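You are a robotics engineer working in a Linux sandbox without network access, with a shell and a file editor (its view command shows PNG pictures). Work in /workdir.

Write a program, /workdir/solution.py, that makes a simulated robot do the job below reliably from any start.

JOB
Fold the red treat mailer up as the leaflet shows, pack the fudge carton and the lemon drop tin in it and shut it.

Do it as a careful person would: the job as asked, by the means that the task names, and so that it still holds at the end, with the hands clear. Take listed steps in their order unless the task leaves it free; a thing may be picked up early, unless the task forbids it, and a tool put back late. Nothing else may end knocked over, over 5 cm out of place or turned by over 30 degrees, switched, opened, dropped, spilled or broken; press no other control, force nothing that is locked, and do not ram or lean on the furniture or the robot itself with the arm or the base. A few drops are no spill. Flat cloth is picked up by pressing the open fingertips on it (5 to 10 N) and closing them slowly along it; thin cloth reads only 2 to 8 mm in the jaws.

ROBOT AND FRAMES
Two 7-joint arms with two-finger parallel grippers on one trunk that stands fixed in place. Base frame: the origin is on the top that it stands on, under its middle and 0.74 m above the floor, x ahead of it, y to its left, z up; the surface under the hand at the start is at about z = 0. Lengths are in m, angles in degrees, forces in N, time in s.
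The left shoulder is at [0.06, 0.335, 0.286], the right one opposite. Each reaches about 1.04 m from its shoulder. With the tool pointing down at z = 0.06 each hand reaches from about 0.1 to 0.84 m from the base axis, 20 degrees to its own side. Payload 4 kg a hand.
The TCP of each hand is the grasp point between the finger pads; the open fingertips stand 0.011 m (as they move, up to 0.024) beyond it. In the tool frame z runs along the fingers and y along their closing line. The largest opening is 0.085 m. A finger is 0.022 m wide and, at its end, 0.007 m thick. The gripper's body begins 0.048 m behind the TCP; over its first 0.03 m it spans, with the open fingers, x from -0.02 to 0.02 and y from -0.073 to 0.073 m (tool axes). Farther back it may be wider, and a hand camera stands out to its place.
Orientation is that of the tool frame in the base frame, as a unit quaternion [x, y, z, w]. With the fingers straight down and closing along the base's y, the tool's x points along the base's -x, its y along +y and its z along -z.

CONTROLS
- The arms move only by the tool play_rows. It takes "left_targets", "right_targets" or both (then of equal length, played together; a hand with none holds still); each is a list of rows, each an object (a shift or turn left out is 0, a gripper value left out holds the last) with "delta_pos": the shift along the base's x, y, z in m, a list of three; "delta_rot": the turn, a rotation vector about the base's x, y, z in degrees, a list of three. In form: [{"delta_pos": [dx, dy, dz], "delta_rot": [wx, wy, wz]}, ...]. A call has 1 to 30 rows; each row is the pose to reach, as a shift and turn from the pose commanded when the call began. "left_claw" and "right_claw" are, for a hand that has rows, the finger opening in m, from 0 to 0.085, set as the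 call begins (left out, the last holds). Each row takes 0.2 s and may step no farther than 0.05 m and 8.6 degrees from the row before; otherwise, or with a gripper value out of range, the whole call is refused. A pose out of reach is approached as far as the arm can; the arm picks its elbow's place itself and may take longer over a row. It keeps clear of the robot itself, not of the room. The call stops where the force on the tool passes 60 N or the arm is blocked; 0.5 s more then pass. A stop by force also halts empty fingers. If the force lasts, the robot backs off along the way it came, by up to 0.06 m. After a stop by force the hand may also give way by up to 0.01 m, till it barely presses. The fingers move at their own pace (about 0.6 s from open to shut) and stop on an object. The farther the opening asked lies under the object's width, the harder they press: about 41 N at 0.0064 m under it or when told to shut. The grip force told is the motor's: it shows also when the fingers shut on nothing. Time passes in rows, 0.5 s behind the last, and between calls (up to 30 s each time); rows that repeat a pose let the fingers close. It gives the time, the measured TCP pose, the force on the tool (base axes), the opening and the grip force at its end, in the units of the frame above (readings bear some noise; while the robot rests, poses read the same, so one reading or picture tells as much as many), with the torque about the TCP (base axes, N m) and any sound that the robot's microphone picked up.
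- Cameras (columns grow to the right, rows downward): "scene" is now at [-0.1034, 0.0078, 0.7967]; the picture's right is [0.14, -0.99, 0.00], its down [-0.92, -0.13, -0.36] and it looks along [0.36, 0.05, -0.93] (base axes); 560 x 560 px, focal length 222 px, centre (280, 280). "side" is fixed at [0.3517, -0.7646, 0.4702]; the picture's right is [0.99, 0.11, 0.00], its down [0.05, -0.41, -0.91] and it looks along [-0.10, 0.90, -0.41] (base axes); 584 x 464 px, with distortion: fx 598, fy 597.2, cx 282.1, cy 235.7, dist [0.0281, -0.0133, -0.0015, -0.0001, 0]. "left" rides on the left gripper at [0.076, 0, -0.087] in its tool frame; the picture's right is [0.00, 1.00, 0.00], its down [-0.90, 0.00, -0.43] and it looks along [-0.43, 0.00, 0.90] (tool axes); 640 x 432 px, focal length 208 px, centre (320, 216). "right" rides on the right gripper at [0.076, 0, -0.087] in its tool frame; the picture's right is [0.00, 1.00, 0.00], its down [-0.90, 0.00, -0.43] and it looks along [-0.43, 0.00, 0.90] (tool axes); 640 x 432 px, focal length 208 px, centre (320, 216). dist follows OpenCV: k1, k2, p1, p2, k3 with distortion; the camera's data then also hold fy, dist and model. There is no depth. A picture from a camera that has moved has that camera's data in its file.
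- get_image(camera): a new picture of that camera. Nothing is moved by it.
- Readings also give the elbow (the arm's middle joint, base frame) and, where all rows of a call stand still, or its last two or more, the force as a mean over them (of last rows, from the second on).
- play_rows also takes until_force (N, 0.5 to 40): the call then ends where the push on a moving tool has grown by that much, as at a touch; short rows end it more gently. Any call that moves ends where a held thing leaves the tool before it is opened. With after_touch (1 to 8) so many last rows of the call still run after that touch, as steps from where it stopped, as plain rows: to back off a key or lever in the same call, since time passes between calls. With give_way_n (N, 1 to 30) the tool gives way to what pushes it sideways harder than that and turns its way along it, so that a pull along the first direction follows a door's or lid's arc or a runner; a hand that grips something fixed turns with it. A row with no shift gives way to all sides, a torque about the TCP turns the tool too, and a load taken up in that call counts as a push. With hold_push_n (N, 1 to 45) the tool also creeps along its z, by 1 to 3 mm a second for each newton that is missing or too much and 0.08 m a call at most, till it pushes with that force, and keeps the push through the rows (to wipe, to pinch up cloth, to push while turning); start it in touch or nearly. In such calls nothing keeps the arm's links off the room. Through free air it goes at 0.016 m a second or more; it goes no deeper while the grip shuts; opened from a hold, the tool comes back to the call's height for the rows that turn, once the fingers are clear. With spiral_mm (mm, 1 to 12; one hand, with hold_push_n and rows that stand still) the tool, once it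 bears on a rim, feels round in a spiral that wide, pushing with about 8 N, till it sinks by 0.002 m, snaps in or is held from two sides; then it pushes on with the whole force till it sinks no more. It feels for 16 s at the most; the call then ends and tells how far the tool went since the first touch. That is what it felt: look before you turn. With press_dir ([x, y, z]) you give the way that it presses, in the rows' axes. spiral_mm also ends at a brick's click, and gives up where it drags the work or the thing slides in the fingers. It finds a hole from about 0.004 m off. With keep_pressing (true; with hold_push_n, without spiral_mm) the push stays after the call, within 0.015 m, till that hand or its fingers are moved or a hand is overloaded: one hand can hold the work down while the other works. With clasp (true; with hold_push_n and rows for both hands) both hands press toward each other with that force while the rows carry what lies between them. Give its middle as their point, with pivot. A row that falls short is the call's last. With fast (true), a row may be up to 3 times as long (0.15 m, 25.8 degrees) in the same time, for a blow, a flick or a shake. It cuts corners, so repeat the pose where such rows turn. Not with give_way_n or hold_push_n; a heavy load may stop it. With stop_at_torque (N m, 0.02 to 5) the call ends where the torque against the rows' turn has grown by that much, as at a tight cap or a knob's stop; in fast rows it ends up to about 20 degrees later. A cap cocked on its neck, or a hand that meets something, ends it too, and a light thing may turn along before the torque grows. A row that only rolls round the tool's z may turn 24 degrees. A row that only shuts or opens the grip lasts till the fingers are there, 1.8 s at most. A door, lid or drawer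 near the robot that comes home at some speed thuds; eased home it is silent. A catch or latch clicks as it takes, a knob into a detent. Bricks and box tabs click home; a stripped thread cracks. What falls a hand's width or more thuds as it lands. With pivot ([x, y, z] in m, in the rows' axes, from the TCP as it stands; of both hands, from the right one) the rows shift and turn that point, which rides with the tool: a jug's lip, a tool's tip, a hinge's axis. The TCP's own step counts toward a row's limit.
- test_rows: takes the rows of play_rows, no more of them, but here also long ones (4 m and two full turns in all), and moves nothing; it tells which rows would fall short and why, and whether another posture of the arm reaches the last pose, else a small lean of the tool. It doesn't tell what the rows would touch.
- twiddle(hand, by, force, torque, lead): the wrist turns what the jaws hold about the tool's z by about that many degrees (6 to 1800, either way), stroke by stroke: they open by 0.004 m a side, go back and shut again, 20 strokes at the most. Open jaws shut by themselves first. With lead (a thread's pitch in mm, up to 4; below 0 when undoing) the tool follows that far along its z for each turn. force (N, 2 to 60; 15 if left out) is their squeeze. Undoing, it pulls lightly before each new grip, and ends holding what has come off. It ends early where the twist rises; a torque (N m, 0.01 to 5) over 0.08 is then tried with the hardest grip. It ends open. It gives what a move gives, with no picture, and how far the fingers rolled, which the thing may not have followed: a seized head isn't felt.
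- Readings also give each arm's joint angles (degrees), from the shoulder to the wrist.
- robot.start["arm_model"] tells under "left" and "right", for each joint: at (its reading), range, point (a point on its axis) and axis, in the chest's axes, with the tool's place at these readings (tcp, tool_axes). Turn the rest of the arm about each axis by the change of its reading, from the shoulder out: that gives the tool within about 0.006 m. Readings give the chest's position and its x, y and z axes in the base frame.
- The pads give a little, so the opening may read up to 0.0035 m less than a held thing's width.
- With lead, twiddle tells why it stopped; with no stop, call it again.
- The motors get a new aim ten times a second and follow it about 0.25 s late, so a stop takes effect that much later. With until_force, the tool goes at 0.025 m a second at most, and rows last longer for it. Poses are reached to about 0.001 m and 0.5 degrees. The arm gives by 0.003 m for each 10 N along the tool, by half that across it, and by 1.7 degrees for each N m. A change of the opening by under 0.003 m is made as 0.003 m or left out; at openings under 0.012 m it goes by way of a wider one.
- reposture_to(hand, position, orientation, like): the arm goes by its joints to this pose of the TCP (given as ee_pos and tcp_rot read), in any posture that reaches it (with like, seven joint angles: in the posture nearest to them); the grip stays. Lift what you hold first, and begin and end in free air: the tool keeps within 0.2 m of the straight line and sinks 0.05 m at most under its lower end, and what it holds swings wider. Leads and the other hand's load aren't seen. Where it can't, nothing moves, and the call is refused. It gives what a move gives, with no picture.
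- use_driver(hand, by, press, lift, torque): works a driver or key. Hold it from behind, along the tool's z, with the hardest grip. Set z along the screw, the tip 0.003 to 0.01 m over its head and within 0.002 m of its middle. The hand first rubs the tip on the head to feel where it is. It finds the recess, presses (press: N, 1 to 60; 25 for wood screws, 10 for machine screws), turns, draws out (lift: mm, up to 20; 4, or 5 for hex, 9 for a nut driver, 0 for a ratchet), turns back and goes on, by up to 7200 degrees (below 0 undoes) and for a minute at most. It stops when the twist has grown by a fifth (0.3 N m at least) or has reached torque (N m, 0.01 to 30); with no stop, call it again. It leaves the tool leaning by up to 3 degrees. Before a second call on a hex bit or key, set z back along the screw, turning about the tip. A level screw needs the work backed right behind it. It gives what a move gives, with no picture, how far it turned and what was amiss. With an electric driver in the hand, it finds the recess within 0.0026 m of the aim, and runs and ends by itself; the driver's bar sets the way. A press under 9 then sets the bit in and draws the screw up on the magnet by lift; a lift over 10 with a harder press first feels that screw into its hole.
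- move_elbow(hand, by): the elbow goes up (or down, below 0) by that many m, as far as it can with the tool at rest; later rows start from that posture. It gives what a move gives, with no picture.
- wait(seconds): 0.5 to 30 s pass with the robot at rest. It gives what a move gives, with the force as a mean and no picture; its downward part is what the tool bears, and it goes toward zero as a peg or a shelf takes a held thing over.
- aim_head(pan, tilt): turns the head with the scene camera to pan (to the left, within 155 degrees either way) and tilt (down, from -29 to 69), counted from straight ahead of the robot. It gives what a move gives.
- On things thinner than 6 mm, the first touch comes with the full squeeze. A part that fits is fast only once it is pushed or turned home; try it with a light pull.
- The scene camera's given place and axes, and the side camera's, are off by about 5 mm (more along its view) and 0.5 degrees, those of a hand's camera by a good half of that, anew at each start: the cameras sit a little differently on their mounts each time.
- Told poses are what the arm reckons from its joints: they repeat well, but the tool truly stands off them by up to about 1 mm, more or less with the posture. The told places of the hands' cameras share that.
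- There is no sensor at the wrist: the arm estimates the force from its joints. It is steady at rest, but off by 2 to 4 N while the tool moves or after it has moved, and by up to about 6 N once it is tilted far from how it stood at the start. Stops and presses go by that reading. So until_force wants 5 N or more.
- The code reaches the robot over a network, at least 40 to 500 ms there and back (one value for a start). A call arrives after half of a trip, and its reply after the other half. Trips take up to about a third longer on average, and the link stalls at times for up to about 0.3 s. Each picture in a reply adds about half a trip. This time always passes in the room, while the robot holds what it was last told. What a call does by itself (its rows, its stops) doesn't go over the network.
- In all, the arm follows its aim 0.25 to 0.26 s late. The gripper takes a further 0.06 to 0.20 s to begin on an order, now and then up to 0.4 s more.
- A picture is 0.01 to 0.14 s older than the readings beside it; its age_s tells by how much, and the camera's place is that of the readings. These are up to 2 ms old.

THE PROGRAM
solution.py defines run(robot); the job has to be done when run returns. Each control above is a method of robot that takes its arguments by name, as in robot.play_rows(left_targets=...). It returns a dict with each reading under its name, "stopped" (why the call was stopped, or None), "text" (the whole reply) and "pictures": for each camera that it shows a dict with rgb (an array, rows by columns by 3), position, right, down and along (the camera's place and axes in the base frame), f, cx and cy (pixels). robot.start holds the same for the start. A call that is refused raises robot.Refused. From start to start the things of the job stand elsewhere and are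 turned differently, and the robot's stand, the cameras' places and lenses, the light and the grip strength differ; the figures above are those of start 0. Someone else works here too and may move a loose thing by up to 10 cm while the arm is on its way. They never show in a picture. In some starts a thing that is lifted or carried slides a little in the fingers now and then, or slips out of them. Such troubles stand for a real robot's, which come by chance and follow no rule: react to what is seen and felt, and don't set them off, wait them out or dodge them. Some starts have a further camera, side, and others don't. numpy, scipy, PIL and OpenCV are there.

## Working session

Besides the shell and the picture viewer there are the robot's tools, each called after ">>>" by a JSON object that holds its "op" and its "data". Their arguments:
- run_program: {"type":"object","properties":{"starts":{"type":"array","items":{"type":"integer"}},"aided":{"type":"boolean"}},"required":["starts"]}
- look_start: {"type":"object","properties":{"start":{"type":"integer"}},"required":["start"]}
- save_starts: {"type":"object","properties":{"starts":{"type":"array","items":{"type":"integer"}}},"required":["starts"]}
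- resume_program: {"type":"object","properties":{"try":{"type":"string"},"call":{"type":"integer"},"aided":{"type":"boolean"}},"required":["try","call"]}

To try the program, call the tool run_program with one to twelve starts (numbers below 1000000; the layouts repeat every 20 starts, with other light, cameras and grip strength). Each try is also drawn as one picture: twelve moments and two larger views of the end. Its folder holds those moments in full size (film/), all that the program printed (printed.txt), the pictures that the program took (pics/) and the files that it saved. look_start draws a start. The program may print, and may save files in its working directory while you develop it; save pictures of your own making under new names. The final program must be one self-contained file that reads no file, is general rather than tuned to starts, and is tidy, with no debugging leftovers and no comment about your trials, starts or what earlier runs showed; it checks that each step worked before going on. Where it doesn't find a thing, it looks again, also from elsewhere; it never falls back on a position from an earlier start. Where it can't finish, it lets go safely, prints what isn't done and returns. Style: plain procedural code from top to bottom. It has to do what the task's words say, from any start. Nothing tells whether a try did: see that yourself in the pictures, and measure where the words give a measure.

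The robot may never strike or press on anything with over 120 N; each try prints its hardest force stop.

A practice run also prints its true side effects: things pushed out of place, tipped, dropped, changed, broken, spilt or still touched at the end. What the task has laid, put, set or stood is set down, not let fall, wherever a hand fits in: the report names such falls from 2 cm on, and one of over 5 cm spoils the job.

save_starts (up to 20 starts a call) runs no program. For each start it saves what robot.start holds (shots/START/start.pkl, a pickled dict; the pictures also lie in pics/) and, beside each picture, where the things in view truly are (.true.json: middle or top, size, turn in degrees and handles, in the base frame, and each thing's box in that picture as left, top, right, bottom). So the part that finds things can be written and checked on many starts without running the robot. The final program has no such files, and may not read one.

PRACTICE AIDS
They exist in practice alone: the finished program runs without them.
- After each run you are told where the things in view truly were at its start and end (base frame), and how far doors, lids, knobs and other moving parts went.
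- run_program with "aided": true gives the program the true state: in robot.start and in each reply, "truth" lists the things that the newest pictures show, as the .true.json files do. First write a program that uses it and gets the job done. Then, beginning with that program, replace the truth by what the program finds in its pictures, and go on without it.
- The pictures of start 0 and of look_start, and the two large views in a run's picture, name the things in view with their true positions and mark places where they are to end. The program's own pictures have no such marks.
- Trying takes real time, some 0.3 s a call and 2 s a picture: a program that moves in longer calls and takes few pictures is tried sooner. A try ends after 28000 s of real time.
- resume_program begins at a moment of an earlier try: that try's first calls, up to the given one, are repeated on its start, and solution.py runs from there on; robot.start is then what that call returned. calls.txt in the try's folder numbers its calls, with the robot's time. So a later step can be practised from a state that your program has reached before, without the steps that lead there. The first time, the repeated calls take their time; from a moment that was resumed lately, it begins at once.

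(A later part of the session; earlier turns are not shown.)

```bash
cd /workdir && ls && ls dev && wc -l dev/p*.py dev/dbg.py && cat mk.sh body.txt && cat dev/p0_core.py dev/p1_arm.py
```

```text
__pycache__
all.png
all.sh
body.txt
dev
dev_backup_2030
dev_backup_2045
dev_backup_2150
ear_var.py
mk.sh
pics
runs
shots
solution.py
start0
summ.py
t.py
t10.py
t11.py
t2.py
t3.py
t4.py
t5.py
t6.py
t7.py
t8.py
t9.py
v.png
v1.png
curled.pkl
curled2.pkl
dbg.py
e1.py
e2.py
e3.py
ears.pkl
g.py
lib.py
lid.pkl
mock.py
mont.py
ortho.py
p0_core.py
p1_arm.py
p2_see.py
p3_items.py
p4_place.py
p5_fold.py
p6_shut.py
packed.pkl
roll1.pkl
sides.pkl
sim.py
top.py
tucked.pkl
vis.py
walls.pkl
wing1.pkl
winged.pkl
  183 dev/p0_core.py
   32 dev/p1_arm.py
  174 dev/p2_see.py
  199 dev/p3_items.py
  111 dev/p4_place.py
  412 dev/p5_fold.py
  130 dev/p6_shut.py
   78 dev/dbg.py
 1319 total
#!/bin/bash
# usage: mk.sh 'body of run'   -> solution.py (dev build)
cd /workdir; (cat dev/p[0-9]_*.py dev/dbg.py; python3 - "$1" <<'P'
import sys,textwrap
print("\ndef run(robot):\n    begin(robot)\n    try:\n"+textwrap.indent(sys.argv[1],' '*8)+"\n    except GiveUp as e:\n        LOOK['GIVEUP']=('side','scene'); note('GIVEUP', str(e)); print('GIVEUP', e)")
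P
) > solution.py; python3 -m py_compile solution.py
view = survey()
side, state["shift"] = choose_side(view)
note("side", side, state["shift"], bare_share(view, -1) * 100, bare_share(view, 1) * 100)
park_items(side)
place_blank()
for hand in HANDS: set_elbow(hand, 275, lookout(hand))
fold_front_wall()
fold_back_wall()
turn_box()
fold_all_ears()
fold_sides()
pack_all(side)
fold_wings(side)
turn_to_shut(side)
shut_lid(side)
import re

import numpy as np
import cv2
from scipy.optimize import least_squares
from scipy.spatial.transform import Rotation

# ---------------------------------------------------------------- moving the hands
# A hand pose is [x, y, z, turn, lean_x, lean_y] in the base frame: the TCP, the compass direction of the
# camera side of the hand, and how far the wrist leans toward +x and +y.

HANDS = ("left", "right")
TURN_FROM = {"left": -225.0, "right": -135.0}   # the wrist's travel spans a full turn from here
FINGERS_DOWN = Rotation.from_euler("x", 180, degrees=True)
CARD = 3.1
SHOULDERS = {"left": np.array([60.0, 335.0, 286.0]), "right": np.array([60.0, -335.0, 286.0])}

state = {}


class GiveUp(Exception):
    """A step could not be brought about."""


def hand_at(side):
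    """The hand that belongs to that side: +1 is the robot's left and the box's +x end."""
    return HANDS[side < 0]


def unit(angle):
    return np.array([np.cos(np.radians(angle)), np.sin(np.radians(angle))])


def turned(points, angle):
    c, s = unit(angle)
    return np.asarray(points, float) @ np.array([[c, s], [-s, c]])


def wrap(angle):
    return (angle + 180.0) % 360.0 - 180.0


def orientation(pose):
    lean = Rotation.from_rotvec([-pose[5], pose[4], 0.0], degrees=True)
    return lean * Rotation.from_euler("z", pose[3], degrees=True) * FINGERS_DOWN


def tip_length(opening):
    """How far the fingertips stand beyond the TCP."""
    return np.sqrt(57.5 ** 2 - (opening / 2 - 5.7) ** 2) - 33.2


def pose_from(position, rot, near):
    """The pose with this position and orientation whose turn lies nearest to 'near'."""
    tail = rot.apply([0, 0, -1.0])
    lean = tail[:2] / max(np.hypot(*tail[:2]), 1e-9) * np.degrees(np.arccos(np.clip(tail[2], -1, 1)))
    side = (Rotation.from_rotvec([lean[1], -lean[0], 0.0], degrees=True) * rot).apply([1.0, 0, 0])
    return np.r_[position, near + wrap(np.degrees(np.arctan2(side[1], side[0])) - near), lean]


def measured(hand):
    reading = state["reading"]
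    roll = reading[hand + "_joint angles"][6] * (-1 if hand == "left" else 1)
    return pose_from(1000 * np.array(reading[hand + "_ee_pos"]), Rotation.from_quat(reading[hand + "_tcp_rot"]),
                     state["pose"][hand][3] if hand in state["pose"] else roll)


def force(hand):
    return np.array(state["reading"][hand + "_force"], float)


def opening(hand):
    return 1000 * state["reading"][hand + "_gripper_width"]


def at(hand, tip, turn, lean=(0, 0), jaws=0.0, nose=(0, 0), frame=None):
    """Pose that puts the fingertips' middle, or the point 'nose' (tool x, y) beside it, at 'tip' of a frame."""
    x, y, yaw = state["box"] if frame is None else frame
    pose = np.zeros(6)
    pose[3] = TURN_FROM[hand] + (turn + yaw - TURN_FROM[hand]) % 360
    pose[4:] = turned(lean, yaw)
    pose[:3] = np.r_[turned(tip[:2], yaw) + (x, y), tip[2]] - orientation(pose).apply([*nose, tip_length(jaws)])
    return pose


def raised(pose, by):
    return pose + np.array([0, 0, by, 0, 0, 0])


def in_rows(start, way, speed, count=None):
    """Even steps along the waypoints: 'speed' mm a second at the most, and within a row's turn."""
    knots = np.array([start, *way])
    steps = np.diff(knots, axis=0)
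    spin = np.hypot(steps[:, 4], steps[:, 5]) + np.abs(steps[:, 3])
    length = np.maximum(np.linalg.norm(steps[:, :3], axis=1) / (0.2 * speed), spin / 8.2)
    if count is None:
        cuts = np.maximum(np.ceil(length - 1e-6), 1).astype(int)
        return [a + step * (i + 1) / n for a, step, n in zip(knots, steps, cuts) for i in range(n)]
    along = np.r_[0, np.cumsum(length + 1e-6)]
    return [np.array([np.interp(t, along, column) for column in knots.T])
            for t in np.linspace(0, along[-1], count + 1)[1:]]


def play(rows, jaws, carrying=False, **options):
    """Play the hands' rows, 30 to a call; False if the robot stopped them."""
    claws = {hand + "_claw": float(width) / 1000 for hand, width in jaws.items() if width is not None}
    while any(rows.values()):
        targets = {}
        for hand, poses in rows.items():
            start = state["pose"][hand]
            back = orientation(start).inv()
            targets[hand + "_targets"] = [
                {"delta_pos": ((pose[:3] - start[:3]) / 1000).tolist(),
                 "delta_rot": (orientation(pose) * back).as_rotvec(degrees=True).tolist()} for pose in poses[:30]]
            state["pose"][hand] = poses[:30][-1]
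        state["reading"] = state["robot"].play_rows(**targets, **claws, **options)
        stopped, claws = state["reading"]["stopped"], {}
        state["clicks"] = state.get("clicks", 0) + ("click" in state["reading"]["text"])
        if not stopped:
            rows = {hand: poses[30:] for hand, poses in rows.items()}
            continue
        # A stop leaves both hands where they stand, without any push.
        wanted, state["pose"] = state["pose"], {hand: measured(hand) for hand in HANDS}
        if carrying or "left the tool" not in stopped:
            return False
        # The robot takes card that both fingers only touched for a load: go on from where it stopped.
        row = re.search(r"row (\d+)", stopped)
        row = min(int(row.group(1)) if row else 30, len(poses[:30])) - 1
        rest = {hand: rows[hand][row:] if hand in rows else [wanted[hand]] * len(poses[row:]) for hand in HANDS}
        count = max(len(in_rows(state["pose"][hand], rest[hand][:1], 150.0)) for hand in HANDS)
        rows = {hand: in_rows(state["pose"][hand], rest[hand][:1], 150.0, count) + rest[hand][1:] for hand in HANDS}
    return True


def go(hand, way, speed=200.0, jaws=None, pause=0.0, **options):
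    """Move one hand along waypoints, then stay there for 'pause' seconds."""
    rows = in_rows(state["pose"][hand], way, speed)
    done = play({hand: rows + rows[-1:] * int(round(pause / 0.2))}, {hand: jaws}, **options)
    if not done and "until_force" not in options:
        raise GiveUp("the %s hand was stopped: %s" % (hand, state["reading"]["stopped"]))
    return done


def fly(ways, speed=220.0, jaws=None):
    """Move one or both hands along waypoints that end in free air, and make sure they got there."""
    rows = {hand: in_rows(state["pose"][hand], way, speed) for hand, way in ways.items()}
    count = max(len(poses) for poses in rows.values())
    if not play({hand: poses + poses[-1:] * (count - len(poses)) for hand, poses in rows.items()}, jaws or {}):
        raise GiveUp("a hand was stopped on its way: %s" % state["reading"]["stopped"])
    for hand, way in ways.items():
        for attempt in range(3):
            off = measured(hand) - way[-1]
            if np.linalg.norm(off[:3]) < 2.0 and np.abs(off[3:]).max() < 1.5:
                break
            if attempt == 2:
                raise GiveUp("the %s hand does not get to its place" % hand)
            state["pose"][hand] = measured(hand)
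            go(hand, way[-1:], 100.0)


def set_jaws(hand, width, pause=0.4):
    go(hand, [state["pose"][hand]], jaws=width, pause=pause)


def over(hand, pose, height):
    """Waypoints up to a height, across, and down to the pose."""
    here = state["pose"][hand]
    up, across = raised(here, max(height - here[2], 0)), raised(pose, max(height - pose[2], 0))
    return [up, across, pose]


def press(hand, pose, newtons=25.0):
    """Lower the fingertips onto the card at this pose until the arm's give bears on it with about that force."""
    before = force(hand)[2]
    depth = 1.5 + 0.3 * newtons
    go(hand, [raised(pose, 3), pose, raised(pose, -depth)], 60.0)
    for attempt in range(3):
        missing = newtons - (force(hand)[2] - before)
        if missing < 0.25 * newtons:
            return depth
        depth += min(0.3 * missing, 4.0)
        go(hand, [raised(pose, -depth)], 30.0)
    raise GiveUp("the %s hand finds nothing to press on" % hand)
# ---------------------------------------------------------------- keeping the elbows in

def arm_at(hand, joints):
    """TCP, tool orientation and elbow for these joint angles, from the robot's own arm model."""
    model, start = state["arms"][hand], state["reading"]
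    rot, shift, elbow = Rotation.from_matrix(np.array(start["chest axes"]).T), np.array(start["chest position"]), None
    for index, (angle, zero, point, axis) in enumerate(zip(joints, model["at"], model["point"], model["axis"])):
        place = rot.apply(point) + shift
        if index == 3:
            elbow = place
        rot = rot * Rotation.from_rotvec(np.array(axis) * (angle - zero), degrees=True)
        shift = place - rot.apply(point)
    tool = rot * Rotation.from_matrix(np.array(model["tool_axes"]).T)
    return 1000 * (rot.apply(model["tcp"]) + shift), tool, 1000 * elbow


def set_elbow(hand, out, pose=None):
    """Swing the elbow until it stands 'out' mm from the robot's middle, and the hand through free air to a pose."""
    pose = state["pose"][hand] = state["pose"][hand] if pose is None else pose
    goal = orientation(pose)

    def misses(joints):
        tcp, tool, elbow = arm_at(hand, joints)
        return np.r_[tcp - pose[:3], 300 * (tool * goal.inv()).as_rotvec(),
                     0.1 * (elbow[1] - (out if hand == "left" else -out))]
    low, high = np.array(state["arms"][hand]["range"]).T + [[4.0], [-4.0]]
    low[[1, 5]] = 5.0
    fits = [least_squares(misses, (60, 25, 60, 115, -40, 60, roll), bounds=(low, high), max_nfev=25)
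            for roll in (-90, 90)]
    joints = min(fits, key=lambda fit: fit.cost).x
    state["reading"] = state["robot"].reposture_to(hand=hand, position=(pose[:3] / 1000).tolist(),
                                                   orientation=goal.as_quat().tolist(), like=joints.tolist())
```

```bash
cd /workdir && cat dev/p2_see.py
```

```text
# ---------------------------------------------------------------- the shapes of the things
# The mailer's frame has its origin in the middle of the floor panel, x along the long side and y toward the lid.

def rim(corners):
    """Points all round an outline, 8 mm apart at the most."""
    corners = np.array(corners, float)
    return np.vstack([np.linspace(a, b, int(np.linalg.norm(b - a) / 8) + 1, endpoint=False)
                      for a, b in zip(corners, np.roll(corners, -1, 0))])


def rectangle(x0, x1, y0, y1):
    return rim([(x0, y0), (x1, y0), (x1, y1), (x0, y1)])


EAR = rim([(90, 54), (133, 54), (137, 58), (137, 91), (114, 105.5), (90, 107)])
WING = rim([(82, 112), (92, 113.5), (103, 119), (116, 132), (131, 154), (131, 185), (82, 202)])
TUCK = rim([(-77, 209.1), (77, 209.1), (77, 245), (71, 256), (60, 261), (-60, 261), (-71, 256), (-77, 245)])
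INNER = rim([(158, -48.5), (213.8, -45.5), (213.8, 45.5), (158, 48.5)])
# Each panel: the one it hangs on, its outline in the flat blank, and its crease's distance and direction.
PANELS = {"floor": (None, rectangle(-93.3, 93.3, -51.4, 51.4), 0.0, 0),
          "front": ("floor", rectangle(-90, 90, -109.4, -51.4), 51.4, -90),
          "back": ("floor", rectangle(-90, 90, 51.4, 109.4), 51.4, 90),
          "lid": ("back", rectangle(-82, 82, 109.4, 209.1), 109.4, 90),
          "tuck": ("lid", TUCK, 209.1, 90)}
MARKS = {1: "+", -1: "-"}
PANELS.update({name + mark: (parent.replace("*", mark), outline * (end, 1), crease, 90 - 90 * end)
               for end, mark in MARKS.items() for name, parent, outline, crease in (
                   ("front ear", "front", EAR * (1, -1), 90.0), ("back ear", "back", EAR, 90.0),
                   ("wing", "lid", WING, 82.0), ("outer", "floor", rectangle(93.3, 151.3, -53, 53), 93.3),
                   ("top", "outer*", rectangle(151.3, 158, -49, 49), 151.3), ("inner", "top*", INNER, 158.0))})
CIRCLE = unit(np.arange(0, 360, 10)).T
# Each item's outline and the heights of its faces; the ring is the line printed on the tin's lid.
ITEMS = {"carton": (rectangle(-47.5, 47.5, -21, 21), (0, 18)), "tin": (25.5 * CIRCLE, (0, 17)),
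         "ring": (18.8 * CIRCLE, (17,))}
# Mixes of red, green and blue in which each thing stands out from the table and from the others.
TINTS = {"mailer": (1.0, -1.3, 0.0), "carton": (-0.78, 0.0, 1.0), "tin": (0.0, 1.0, -2.0), "ring": (0.7, 0.7, 0.0)}


def sheets(thing, pose, folds):
    """The thing at this pose as flat outlines in the base frame, each with its normal."""
    spin, shift = Rotation.from_euler("z", pose[2], degrees=True).as_matrix(), np.r_[pose[:2], CARD / 2]
    if thing in ITEMS:
        outline, heights = ITEMS[thing]
        return [(outline @ spin.T[:2] + shift + (0, 0, z - CARD), spin[:, 2]) for z in heights]
    frames = {None: (spin, shift)}
    for name, (parent, outline, crease, way) in PANELS.items():
        spin, shift = frames[parent]
        hinge = np.r_[crease * unit(way), 0.0]
        folded = spin @ cv2.Rodrigues(np.r_[unit(way - 90), 0.0] * np.radians(folds.get(name, 0.0)))[0]
        frames[name] = folded, shift + (spin - folded) @ hinge
    return [(panel[1] @ frames[name][0].T[:2] + frames[name][1], frames[name][0][:, 2])
            for name, panel in PANELS.items()]


# ---------------------------------------------------------------- seeing

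def as_view(camera, picture):
    return {"camera": camera, "rgb": picture["rgb"].astype(np.float32), "place": 1000 * np.array(picture["position"]),
            "axes": np.array([picture["right"], picture["down"], picture["along"]]), "f": picture["f"],
            "centre": np.array([picture["cx"], picture["cy"]]) - 0.5}


def look(*cameras):
    return [as_view(camera, state["robot"].get_image(camera=camera)["pictures"][camera]) for camera in cameras]


def project(view, points):
    """Pixels of base frame points, allowing for how the camera really sits on its mount."""
    mount = state["mounts"][view["camera"]]
    local = (points - view["place"]) @ view["axes"].T
    local = local + mount[:3] + np.cross(np.radians(mount[3:]), local)
    return view["centre"] + view["f"] * local[..., :2] / np.maximum(local[..., 2:], 10.0)


def sample(image, pixels, outside=0.0):
    return cv2.remap(image, pixels.astype(np.float32), None, cv2.INTER_LINEAR, borderValue=outside)


def faces(view, shape):
    """The outlines of a shape's faces that are turned toward the camera."""
    return [points + CARD / 2 * normal * np.sign(normal @ (view["place"] - points[0])) for points, normal in shape]


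def silhouette(size, outlines):
    mask = np.zeros(size, np.uint8)
    for outline in outlines:
        cv2.fillPoly(mask, [np.round(16 * outline).astype(np.int32)], 1, shift=4)
    return mask


def colour_map(thing, view):
    """From 0 to 1, how much each pixel has the thing's colour."""
    return np.clip(view["rgb"] @ np.float32(TINTS[thing]) / (view["rgb"].max(2) + 20) / 0.3, 0, 1)


def search(thing, views, around, reach, turns, folds):
    """The pose within reach (x, y) of 'around' where the thing's silhouette best covers its colour, and how well."""
    step, points = 2.5, np.vstack([points for points, normal in sheets(thing, (0, 0, 0), folds)])
    level, half = points[:, 2].mean(), int(np.linalg.norm(points * (1, 1, 0.5), axis=1).max() / step) + 12
    xs, ys = (middle + step * np.arange(-half - int(far / step), half + int(far / step) + 1)
              for middle, far in zip(around, reach))
    grid = np.dstack([*np.meshgrid(xs, ys), np.full((len(ys), len(xs)), level)])
    seen, best = [sample(colour_map(thing, view), project(view, grid)) for view in views], (around, -1.0)
    for yaw in around[2] + np.array(turns):
        shape, scores = sheets(thing, (*around[:2], yaw), folds), 0.0
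        for view, image in zip(views, seen):
            eye = view["place"]
            flat = [eye[:2] + (face - eye)[:, :2] * (level - eye[2]) / np.minimum(face[:, 2:] - eye[2], -1)
                    for face in faces(view, shape)]
            inside = silhouette((2 * half + 1,) * 2, [(outline - around[:2]) / step + half for outline in flat])
            border = cv2.dilate(inside, np.ones((11, 11))) - inside
            pattern = np.float32(inside / max(inside.sum(), 1) - 2 * border / max(border.sum(), 1))
            scores = scores + np.maximum(cv2.matchTemplate(image, pattern, cv2.TM_CCORR), 0)
        _, score, _, (column, row) = cv2.minMaxLoc(scores)
        if score > best[1]:
            best = np.array([xs[column + half], ys[row + half], yaw]), score
    return best


def edges(thing, view, shape, reach):
    """For the points of a shape's silhouette: which they are, their normals, and where the picture has an edge."""
    outlines = [project(view, points) for points in faces(view, shape)]
    mask = silhouette(view["rgb"].shape[:2], outlines)
    pixels = np.vstack(outlines)
    normals = np.vstack([turned(np.roll(outline, -1, 0) - np.roll(outline, 1, 0), -90)
                         * np.sign(cv2.contourArea(np.float32(outline), True)) for outline in outlines])
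    normals /= np.linalg.norm(normals, axis=1, keepdims=True) + 1e-9
    within, beyond = sample(mask, pixels[:, None] + normals[:, None] * [[-1.5], [2.0]]).T
    offsets = np.arange(-reach - 1, reach + 1.1, 0.5)
    profiles = sample(view["rgb"] @ np.float32(TINTS[thing]), pixels[:, None] + normals[:, None] * offsets[:, None],
                      np.nan)
    chosen = np.flatnonzero((within > beyond) & np.isfinite(profiles).all(1))
    drops = profiles[chosen, :-4] - profiles[chosen, 4:]
    peak = drops.argmax(1)
    weights = np.maximum(drops - 0.7 * drops.max(1, keepdims=True), 1e-6) * (
        np.abs(np.arange(drops.shape[1]) - peak[:, None]) <= 3)
    offset = weights @ offsets[2:-2] / weights.sum(1)
    sharp = (drops.max(1) > 30) & (np.abs(offsets[2:-2][peak]) < reach)
    found = chosen[sharp]
    return found, normals[found], (pixels[found] * normals[found]).sum(1) + offset[sharp], len(chosen)


def fit(thing, views, pose, folds, loose=(), calibrate=False):
    """Refine a pose, the 'loose' folds and, if asked, the cameras' mounts until the edges match the pictures.

    Gives the pose, the folds and, for each view, the share of the silhouette that lies on an edge.
    """
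    cameras = sorted({view["camera"] for view in views}) if calibrate else []
    start = np.r_[pose, [folds.get(name, 0.0) for name in loose], np.zeros(6 * len(cameras))]
    spread = np.r_[30, 30, 15, [10] * len(loose), [1, 1, 1, 0.1, 0.1, 0.1] * len(cameras)]

    def shape_for(values):
        state["mounts"].update(zip(cameras, values[3 + len(loose):].reshape(-1, 6)))
        return sheets(thing, values, {**folds, **dict(zip(loose, values[3:]))})

    def misses(values):
        shape = shape_for(values)
        return [(project(view, np.vstack(faces(view, shape))[found]) * normals).sum(1) - aims
                for view, (found, normals, aims, _) in zip(views, traced)]
    values = start
    for reach in (5, 3, 2.5, 2.5) if thing in ITEMS else (12, 8, 5, 3, 2.5, 2.5):
        shape = shape_for(values)
        traced = [edges(thing, view, shape, reach) for view in views]
        miss = np.concatenate(misses(values))
        slopes = np.array([np.concatenate(misses(values + 0.01 * step)) - miss for step in np.diag(spread)]).T / 0.01
        change = np.zeros(len(values))
        for scale in (reach, reach / 2, reach / 4, reach / 4):
            weighted = slopes.T / (1 + ((miss + slopes @ change) / scale) ** 2) ** 2
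            change = -np.linalg.solve(weighted @ slopes + np.eye(len(values)), weighted @ miss + (values - start) / spread)
        values = values + change * spread
    shares = [np.sum(np.abs(miss) < 1.2) / max(trace[3], 25) for miss, trace in zip(misses(values), traced)]
    return values[:3], {**folds, **dict(zip(loose, values[3:]))}, np.array(shares)
```

```bash
cd /workdir && cat dev/p3_items.py dev/p4_place.py
```

```text
# ---------------------------------------------------------------- finding the things

TABLE_MIDDLE, TABLE_REACH = np.array([340.0, 0.0, 0.0]), (310, 500)
TURNS = {"mailer": range(0, 360, 6), "carton": range(0, 180, 9), "tin": (0,)}
WIDTHS = {"carton": 42.0, "tin": 51.0}


def lookout(hand, turn=0.0):
    """A pose from which the hand's camera overlooks the work."""
    side = 1 if hand == "left" else -1
    return np.array([365.0 - 35.0 * unit(turn)[0], side * 150.0, 250.0, -side * turn, 0.0, 0.0])


def holds_card(hand):
    return 1 < opening(hand) < 12 and state["reading"][hand + "_grasp_force"] > 5


def survey():
    """Find the flat blank, and from several views of it how the cameras really sit on their mounts."""
    state["reading"] = state["robot"].aim_head(pan=0, tilt=68)
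    for hand in HANDS:
        set_elbow(hand, 275, lookout(hand, 180))
    views = look(*HANDS)
    for turn in (0, 150, 0):
        fly({hand: [lookout(hand, turn)] for hand in HANDS}, jaws=dict.fromkeys(HANDS, 85))
        views = look("scene", *HANDS) + views[:2]
        guess, _ = search("mailer", views[:3], TABLE_MIDDLE, TABLE_REACH, TURNS["mailer"], {})
        state["box"], _, shares = fit("mailer", views, guess, {}, calibrate=True)
        note("survey", 100 * shares)
        if np.sort(shares)[1] > 0.65 and turn == 0:
            return views[0]
        views = views[1:]
    raise GiveUp("the flat mailer is not to be seen")


def locate(*loose):
    """Measure the mailer's pose and the folds named; gives how far it lies from where it was thought to be."""
    expected, folds = state["box"], state["folds"]
    for attempt in range(3):
        views = look("scene", *HANDS)
        turns = TURNS["mailer"] if attempt else range(-36, 37, 6)
        found, _ = search("mailer", views[:1], expected, (130, 130), turns, folds)
        pose, bent, shares = max((fit("mailer", views, start, folds, loose) for start in (expected, found)),
                                 key=lambda result: result[2].sum() + result[2][0])
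        note_located(pose, bent, loose, shares)
        if shares.max() > 0.5 or shares.sum() > 0.9:
            pose[2] = expected[2] + wrap(pose[2] - expected[2])
            state.update(box=pose, folds=bent)
            return np.hypot(*(pose - expected)[:2]) + 2 * abs(pose[2] - expected[2])
        fly({hand: [raised(state["pose"][hand], 0 if holds_card(hand) else 70)] for hand in HANDS})
    raise GiveUp("the mailer is not to be seen")


def measure_fold(name, views=None, angles=range(0, 100, 5)):
    """Note and give the angle of a fold at which the mailer's silhouette takes in the most red and the least else."""
    shapes = [sheets("mailer", state["box"], {**state["folds"], name: angle}) for angle in angles]
    scores = np.zeros(len(shapes))
    for view in views or look("scene", *HANDS):
        size = np.linalg.norm(view["place"] - np.r_[state["box"][:2], 0]) / view["f"]
        red = (colour_map("mailer", view) - 0.4) * size ** 2
        scores += [np.sum(red * silhouette(red.shape, [project(view, face) for face in faces(view, shape)]))
                   for shape in shapes]
    state["folds"][name] = angles[scores.argmax()]
    note_fold(name, scores)
    return state["folds"][name]


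def find_items(names, hands=HANDS):
    """From above, note where the items lie; the hands look from elsewhere if one of them is not to be seen."""
    for turn, out in ((0, 1.0), (-70, 1.6), (80, 1.2)):
        fly({hand: over(hand, lookout(hand, turn) * (1, out, 1, 1, 1, 1), 250) for hand in hands})
        views = look("scene", *HANDS)
        found = {name: search(name, views, TABLE_MIDDLE, TABLE_REACH, TURNS[name], {}) for name in names}
        state["items"].update({name: place for name, (place, score) in found.items() if score > 0.45})
        note("items", *(x for n, (p, s) in found.items() for x in (n, 100 * s, item_error(n, p))))
        names = [name for name, (place, score) in found.items() if score <= 0.45]
        if not names:
            return
    raise GiveUp("the %s is not to be seen" % names[0])


def item_near(view, name, around):
    """An item's exact place in a hand's view, or None if it is not there."""
    place, score = search(name, [view], around, (115, 115), TURNS[name], {})
    exact, _, shares = fit("ring" if name == "tin" else name, [view], place, {})
    note("near", name, 100 * score, 100 * shares, item_error(name, place), item_error(name, exact))
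    return None if score < 0.3 else exact if shares[0] > 0.35 else place


def bare_share(view, side):
    """How much of the table beside the work, on that side of the robot, is bare."""
    def hues(points):
        colours = sample(view["rgb"], project(view, np.c_[points, np.zeros(len(points))])[None])[0] + 1
        return colours[:, 1:] / colours[:, :1]
    table = np.median(hues(state["box"][:2] + turned(245 * CIRCLE + (0, 39), state["box"][2])), axis=0)
    lane = hues(np.array([(x, side * y) for x in range(300, 490, 10) for y in range(270, 360, 10)], float))
    return np.mean((np.abs(lane - table).max(1) < 0.15)[lane[:, 0] > 0.45].tolist() + [True])


def choose_side(view):
    """The side of the robot where the items will wait, and how far to shift the work away from anything near."""
    if bare_share(view, -1) < 0.4:
        return 1, np.array([30.0, 60.0, 0.0])
    left = sum(place[1] for place in state["items"].values()) > 100 and bare_share(view, 1) > 0.4
    return 1 if left else -1, np.zeros(3)


# ---------------------------------------------------------------- picking up the items

def item_pose(hand, name, place, turn, pitch, roll=0.0):
    """Jaws astride an item on the table, the hand leaning toward its camera side and across that."""
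    level = 3 + 11 * unit(pitch)[1] + 28 * abs(unit(roll)[1])
    return at(hand, (0, 0, level), turn, turned((pitch, roll), turn), WIDTHS[name], frame=(*place[:2], 0))


def reach_for(hand, name, place):
    """The hand's turn, pitch and roll at an item: it leans away from its shoulder as far as the arm needs."""
    bearing = np.degrees(np.arctan2(*(place[:2] - SHOULDERS[hand][:2])[::-1]))
    turn = bearing + wrap(2 * (place[2] - bearing)) / 2 * (name == "carton")
    for pitch in range(0, 43, 3):
        roll = 0.8 * max(pitch - 30, 0) * unit(bearing - turn)[1]
        pose = item_pose(hand, name, place, turn, pitch, roll)
        if np.linalg.norm(pose[:3] + orientation(pose).apply([0, 0, -310]) - SHOULDERS[hand]) > 272:
            break
    return turn, pitch, roll


def pick(hand, name):
    """Grip an item where the hand's own camera sees it; gives the hand's pitch."""
    for attempt in range(6):
        place = state["items"][name]
        turn, pitch, roll = reach_for(hand, name, place)
        hover = raised(item_pose(hand, name, place, turn, pitch, roll), 50)
        fly({hand: over(hand, hover, 120)}, jaws={hand: 80})
        seen = item_near(*look(hand), name, place)
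        if seen is None:
            find_items([name], [hand])
            continue
        state["items"][name], spin = seen, wrap(2 * (seen[2] - turn)) / 2 * (name == "carton")
        if np.linalg.norm(seen[:2] - place[:2]) > 20 or abs(spin) > 20:
            continue
        pose = item_pose(hand, name, seen, turn + spin, pitch, roll)
        pose[3] = hover[3] + spin
        fly({hand: [raised(pose, 20)]}, 100.0)
        if go(hand, [pose], 25.0, until_force=15):
            set_jaws(hand, 0, 0.6)
            note("picked", opening(hand), pitch, roll, err(hand))
            if 12 < opening(hand) < WIDTHS[name] + 5:
                return pitch
            set_jaws(hand, 80)
    raise GiveUp("the %s does not come into the fingers" % name)


def carry(hand, way, speed=200.0, **options):
    """Take what the hand holds along waypoints; False if it has slipped out."""
    done = play({hand: in_rows(state["pose"][hand], way, speed)}, {}, carrying=True, **options)
    held = "left the tool" not in (state["reading"]["stopped"] or "") and opening(hand) > 12
    if held and not done and not options:
        raise GiveUp("the %s hand was stopped: %s" % (hand, state["reading"]["stopped"]))
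    return held


def set_down(hand, name, way, pose):
    """Carry the held item along a way, lower it to a pose until it touches, and let go; False if it slipped out."""
    held = carry(hand, way + [raised(pose, 12)]) and carry(hand, [raised(pose, -4)], 20.0, until_force=7)
    here = state["pose"][hand]
    state["items"][name] = (here[:3] + orientation(here).apply([0, 0, 14])) * (1, 1, 0) + (0, 0, here[3])
    note("lowered" if held else "SLIPPED", err(hand))
    go(hand, [raised(here, 2)], 20.0, jaws=WIDTHS[name] + 7, pause=0.4)
    return held


def parking_spot(name, lane):
    """A spot in the lane that is clear of the other item and of the blank."""
    other = state["items"]["tin" if name == "carton" else "carton"][:2]
    blank = np.vstack([points[:, :2] for points, normal in sheets("mailer", state["box"], {})])
    places = (440, 465, 335, 310) if name == "carton" else (335, 310, 440, 465, 280, 490)
    spots = [np.array([x, lane + np.sign(lane) * out, 0]) for out in (0, 40) for x in places]
    return max(spots, key=lambda spot: min(np.linalg.norm(spot[:2] - other) - 92,
                                           np.linalg.norm(spot[:2] - blank, axis=1).min() - 55, 0))


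def park_items(side):
    """Set the items aside, out of the way of the folding and near the hand that will pack them."""
    hand, lane = hand_at(side), side * 320.0 + 0.7 * state["shift"][1]
    for attempt in range(10):
        astray = [name for name, (x, y, _) in state["items"].items() if side * (y - lane) < -20 or not 265 < x < 505]
        if not astray:
            return
        name = astray[0]
        if side * state["items"][name][1] < 50:
            fly({hand_at(-side): [np.array([370.0, state["items"][name][1] - 210 * side, 330.0, 0.0, 0.0, 0.0])]})
        pitch, spot = pick(hand, name), parking_spot(name, lane)
        pose = item_pose(hand, name, spot, reach_for(hand, name, spot)[0], pitch)
        set_down(hand, name, over(hand, pose, pose[2] + 28)[:2], pose)
        find_items(WIDTHS)
    raise GiveUp("the items cannot be set aside")

# ---------------------------------------------------------------- bringing the flat blank into place

WALLS_POSE = np.array([285.0, -105.0, 0.0])     # lid to the left: front and back wall face the two arms
SIDES_POSE = np.array([410.0, 0.0, 90.0])      # lid ahead: the two side walls face the two arms
TURNING_SPOT = np.array([280.0, 0.0])           # the blank can make a full turn about here
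ROBOT_FEET = np.array([[0.0, 0.0], [55.0, 0.0], [60.0, 330.0], [60.0, -330.0]])
# Pairs of inside corners of the blank's outline: a fingertip in each, and it cannot get away.
CAGES = [np.array(pair) for side in (1.0, -1.0) for pair in (
    [(137 * side, 53), (-137 * side, -53)], [(82 * side, 202), (-137 * side, -53)])]


def room_for(hand, poses):
    """Least margin to the robot's feet, the elbow's fold and the wrist's stops, up to the first pose without any."""
    margins = []
    for pose in poses:
        parts = pose[:3] + orientation(pose).apply([(0, 0, -60), (0, 55, -60), (0, -55, -60), (85, 0, -100),
                                                    (-25, 0, -100), (0, 0, -310)])
        margin = min(np.linalg.norm(parts[:5, None, :2] - ROBOT_FEET, axis=2).min() - 72,
                     np.linalg.norm(parts[5] - SHOULDERS[hand]) - 258, 150 - abs(pose[3] - TURN_FROM[hand] - 180))
        if margin < 0:
            break
        margins.append(margin)
    return np.array(margins)


def blank_way(start):
    """Poses of the blank on its way: clear of the robot's feet, round, and on to where the walls are folded."""
    start = np.r_[start[:2], wrap(start[2])]
    turning = np.linspace(start[2], 0, int(abs(start[2]) / 6) + 2) if abs(start[2]) > 12 else []
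    outline = np.vstack([panel[1] for panel in PANELS.values()])
    knots = [np.r_[TURNING_SPOT - (turned(outline, yaw).min(0) + turned(outline, yaw).max(0)) / 2, yaw] + state["shift"]
             for yaw in turning]
    knots = [start, *knots, WALLS_POSE + state["shift"]]
    if knots[1][0] > start[0] + 10:
        knots.insert(1, np.r_[knots[1][0], start[1:]])
    way = [start]
    for a, b in zip(knots, knots[1:]):
        count = int(max(np.linalg.norm(b[:2] - a[:2]) / 22, abs(b[2] - a[2]) / 6)) + 1
        way += [a + (b - a) * (i + 1) / count for i in range(count)]
    return way


def nook_pose(hand, grip, box, gap=0.0, z=0.0):
    """Shut fingers leaning into an inside corner of the blank, 'gap' clear of both its edges."""
    corner, quarter, lean = grip
    out = np.sign(corner)
    nose = -np.round([out @ unit(quarter), out @ unit(quarter - 90)]) * (11, 7)
    pose = at(hand, (*(corner + out * (gap + 0.5)), z), quarter, -out * lean, nose=nose, frame=box)
    pose[3] = quarter + box[2]
    return pose


def best_cage(way):
    """The pair of corners, and the hands' turns in them, that takes the blank farthest along its way."""
    options = []
    for pair in CAGES + [pair[::-1] for pair in CAGES]:
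        across = np.degrees(np.arctan2(*(pair[0] - pair[1])[::-1]))
        usable = way[:np.argmin([abs(wrap(box[2] + across - 90)) < 82 for box in way] + [False])]
        if len(usable) < 2:
            continue
        best = {}
        for hand, corner in zip(HANDS, pair):
            scores = []
            first = int(round((TURN_FROM[hand] - way[0][2]) / 90)) * 90
            for lean, cost in (((9, 9), 0), ((18, 1), 100), ((1, 18), 100)):
                for quarter in range(first, first + 361, 90):
                    grip = corner, quarter, lean
                    margins = room_for(hand, (nook_pose(hand, grip, box) for box in usable))
                    scores.append((len(margins), np.minimum(margins, 60).sum() / max(len(margins), 1) - cost, grip))
            best[hand] = max(scores, key=lambda score: score[:2])
        options.append((min(best[hand][0] for hand in HANDS), sum(best[hand][1] for hand in HANDS),
                        {hand: best[hand][2] for hand in HANDS}))
    reach, _, grips = max(options, key=lambda option: option[:2], default=(0, 0, None))
    if reach < 2:
        raise GiveUp("the hands cannot get at the blank's corners")
    return way[:reach], grips


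def shove_blank():
    """Cage the blank between two fingertips on the table and take it as far along its way as they can."""
    way, grips = best_cage(blank_way(state["box"]))

    def both(box, gap, z):
        return {hand: nook_pose(hand, grips[hand], box, gap, z) for hand in HANDS}
    fly({hand: over(hand, pose, 90) for hand, pose in both(way[0], 10, 15).items()}, jaws=dict.fromkeys(HANDS, 0))
    if locate() > 7:
        return
    note("cage", len(way), str({h: (*g[0].astype(int).tolist(), *g[1:]) for h, g in grips.items()}), way[-1])
    steps = [both(way[0], 10, z) for z in (7, 1, -1.2)] + [both(way[0], gap, -1.2) for gap in (6, 2, 2)]
    steps += [both(box, 2, -1.2) for box in way[1:]] + [both(way[-1], gap, -1.2) for gap in (2, 1, 0.5, 0.5, 4, 6)]
    steps += [both(way[-1], 6, z) for z in (10, 50)]
    if not play({hand: [step[hand] for step in steps] for hand in HANDS}, {}):
        raise GiveUp("the blank does not slide: %s" % state["reading"]["stopped"])
    state["box"] = way[-1]
    note("shoved", err())
    fly({hand: [pose] for hand, pose in both(way[-1], 6, 70).items()})


def place_blank():
    """Shove the blank until it lies where its walls can be folded."""
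    for attempt in range(8):
        locate()
        off = state["box"] - WALLS_POSE - state["shift"]
        if np.hypot(*off[:2]) < 12 and abs(wrap(off[2])) < 4:
            state["box"][2] = wrap(state["box"][2])
            for hand in HANDS:
                set_elbow(hand, 275, lookout(hand))
            return
        shove_blank()
    raise GiveUp("the blank does not come to its place")
```

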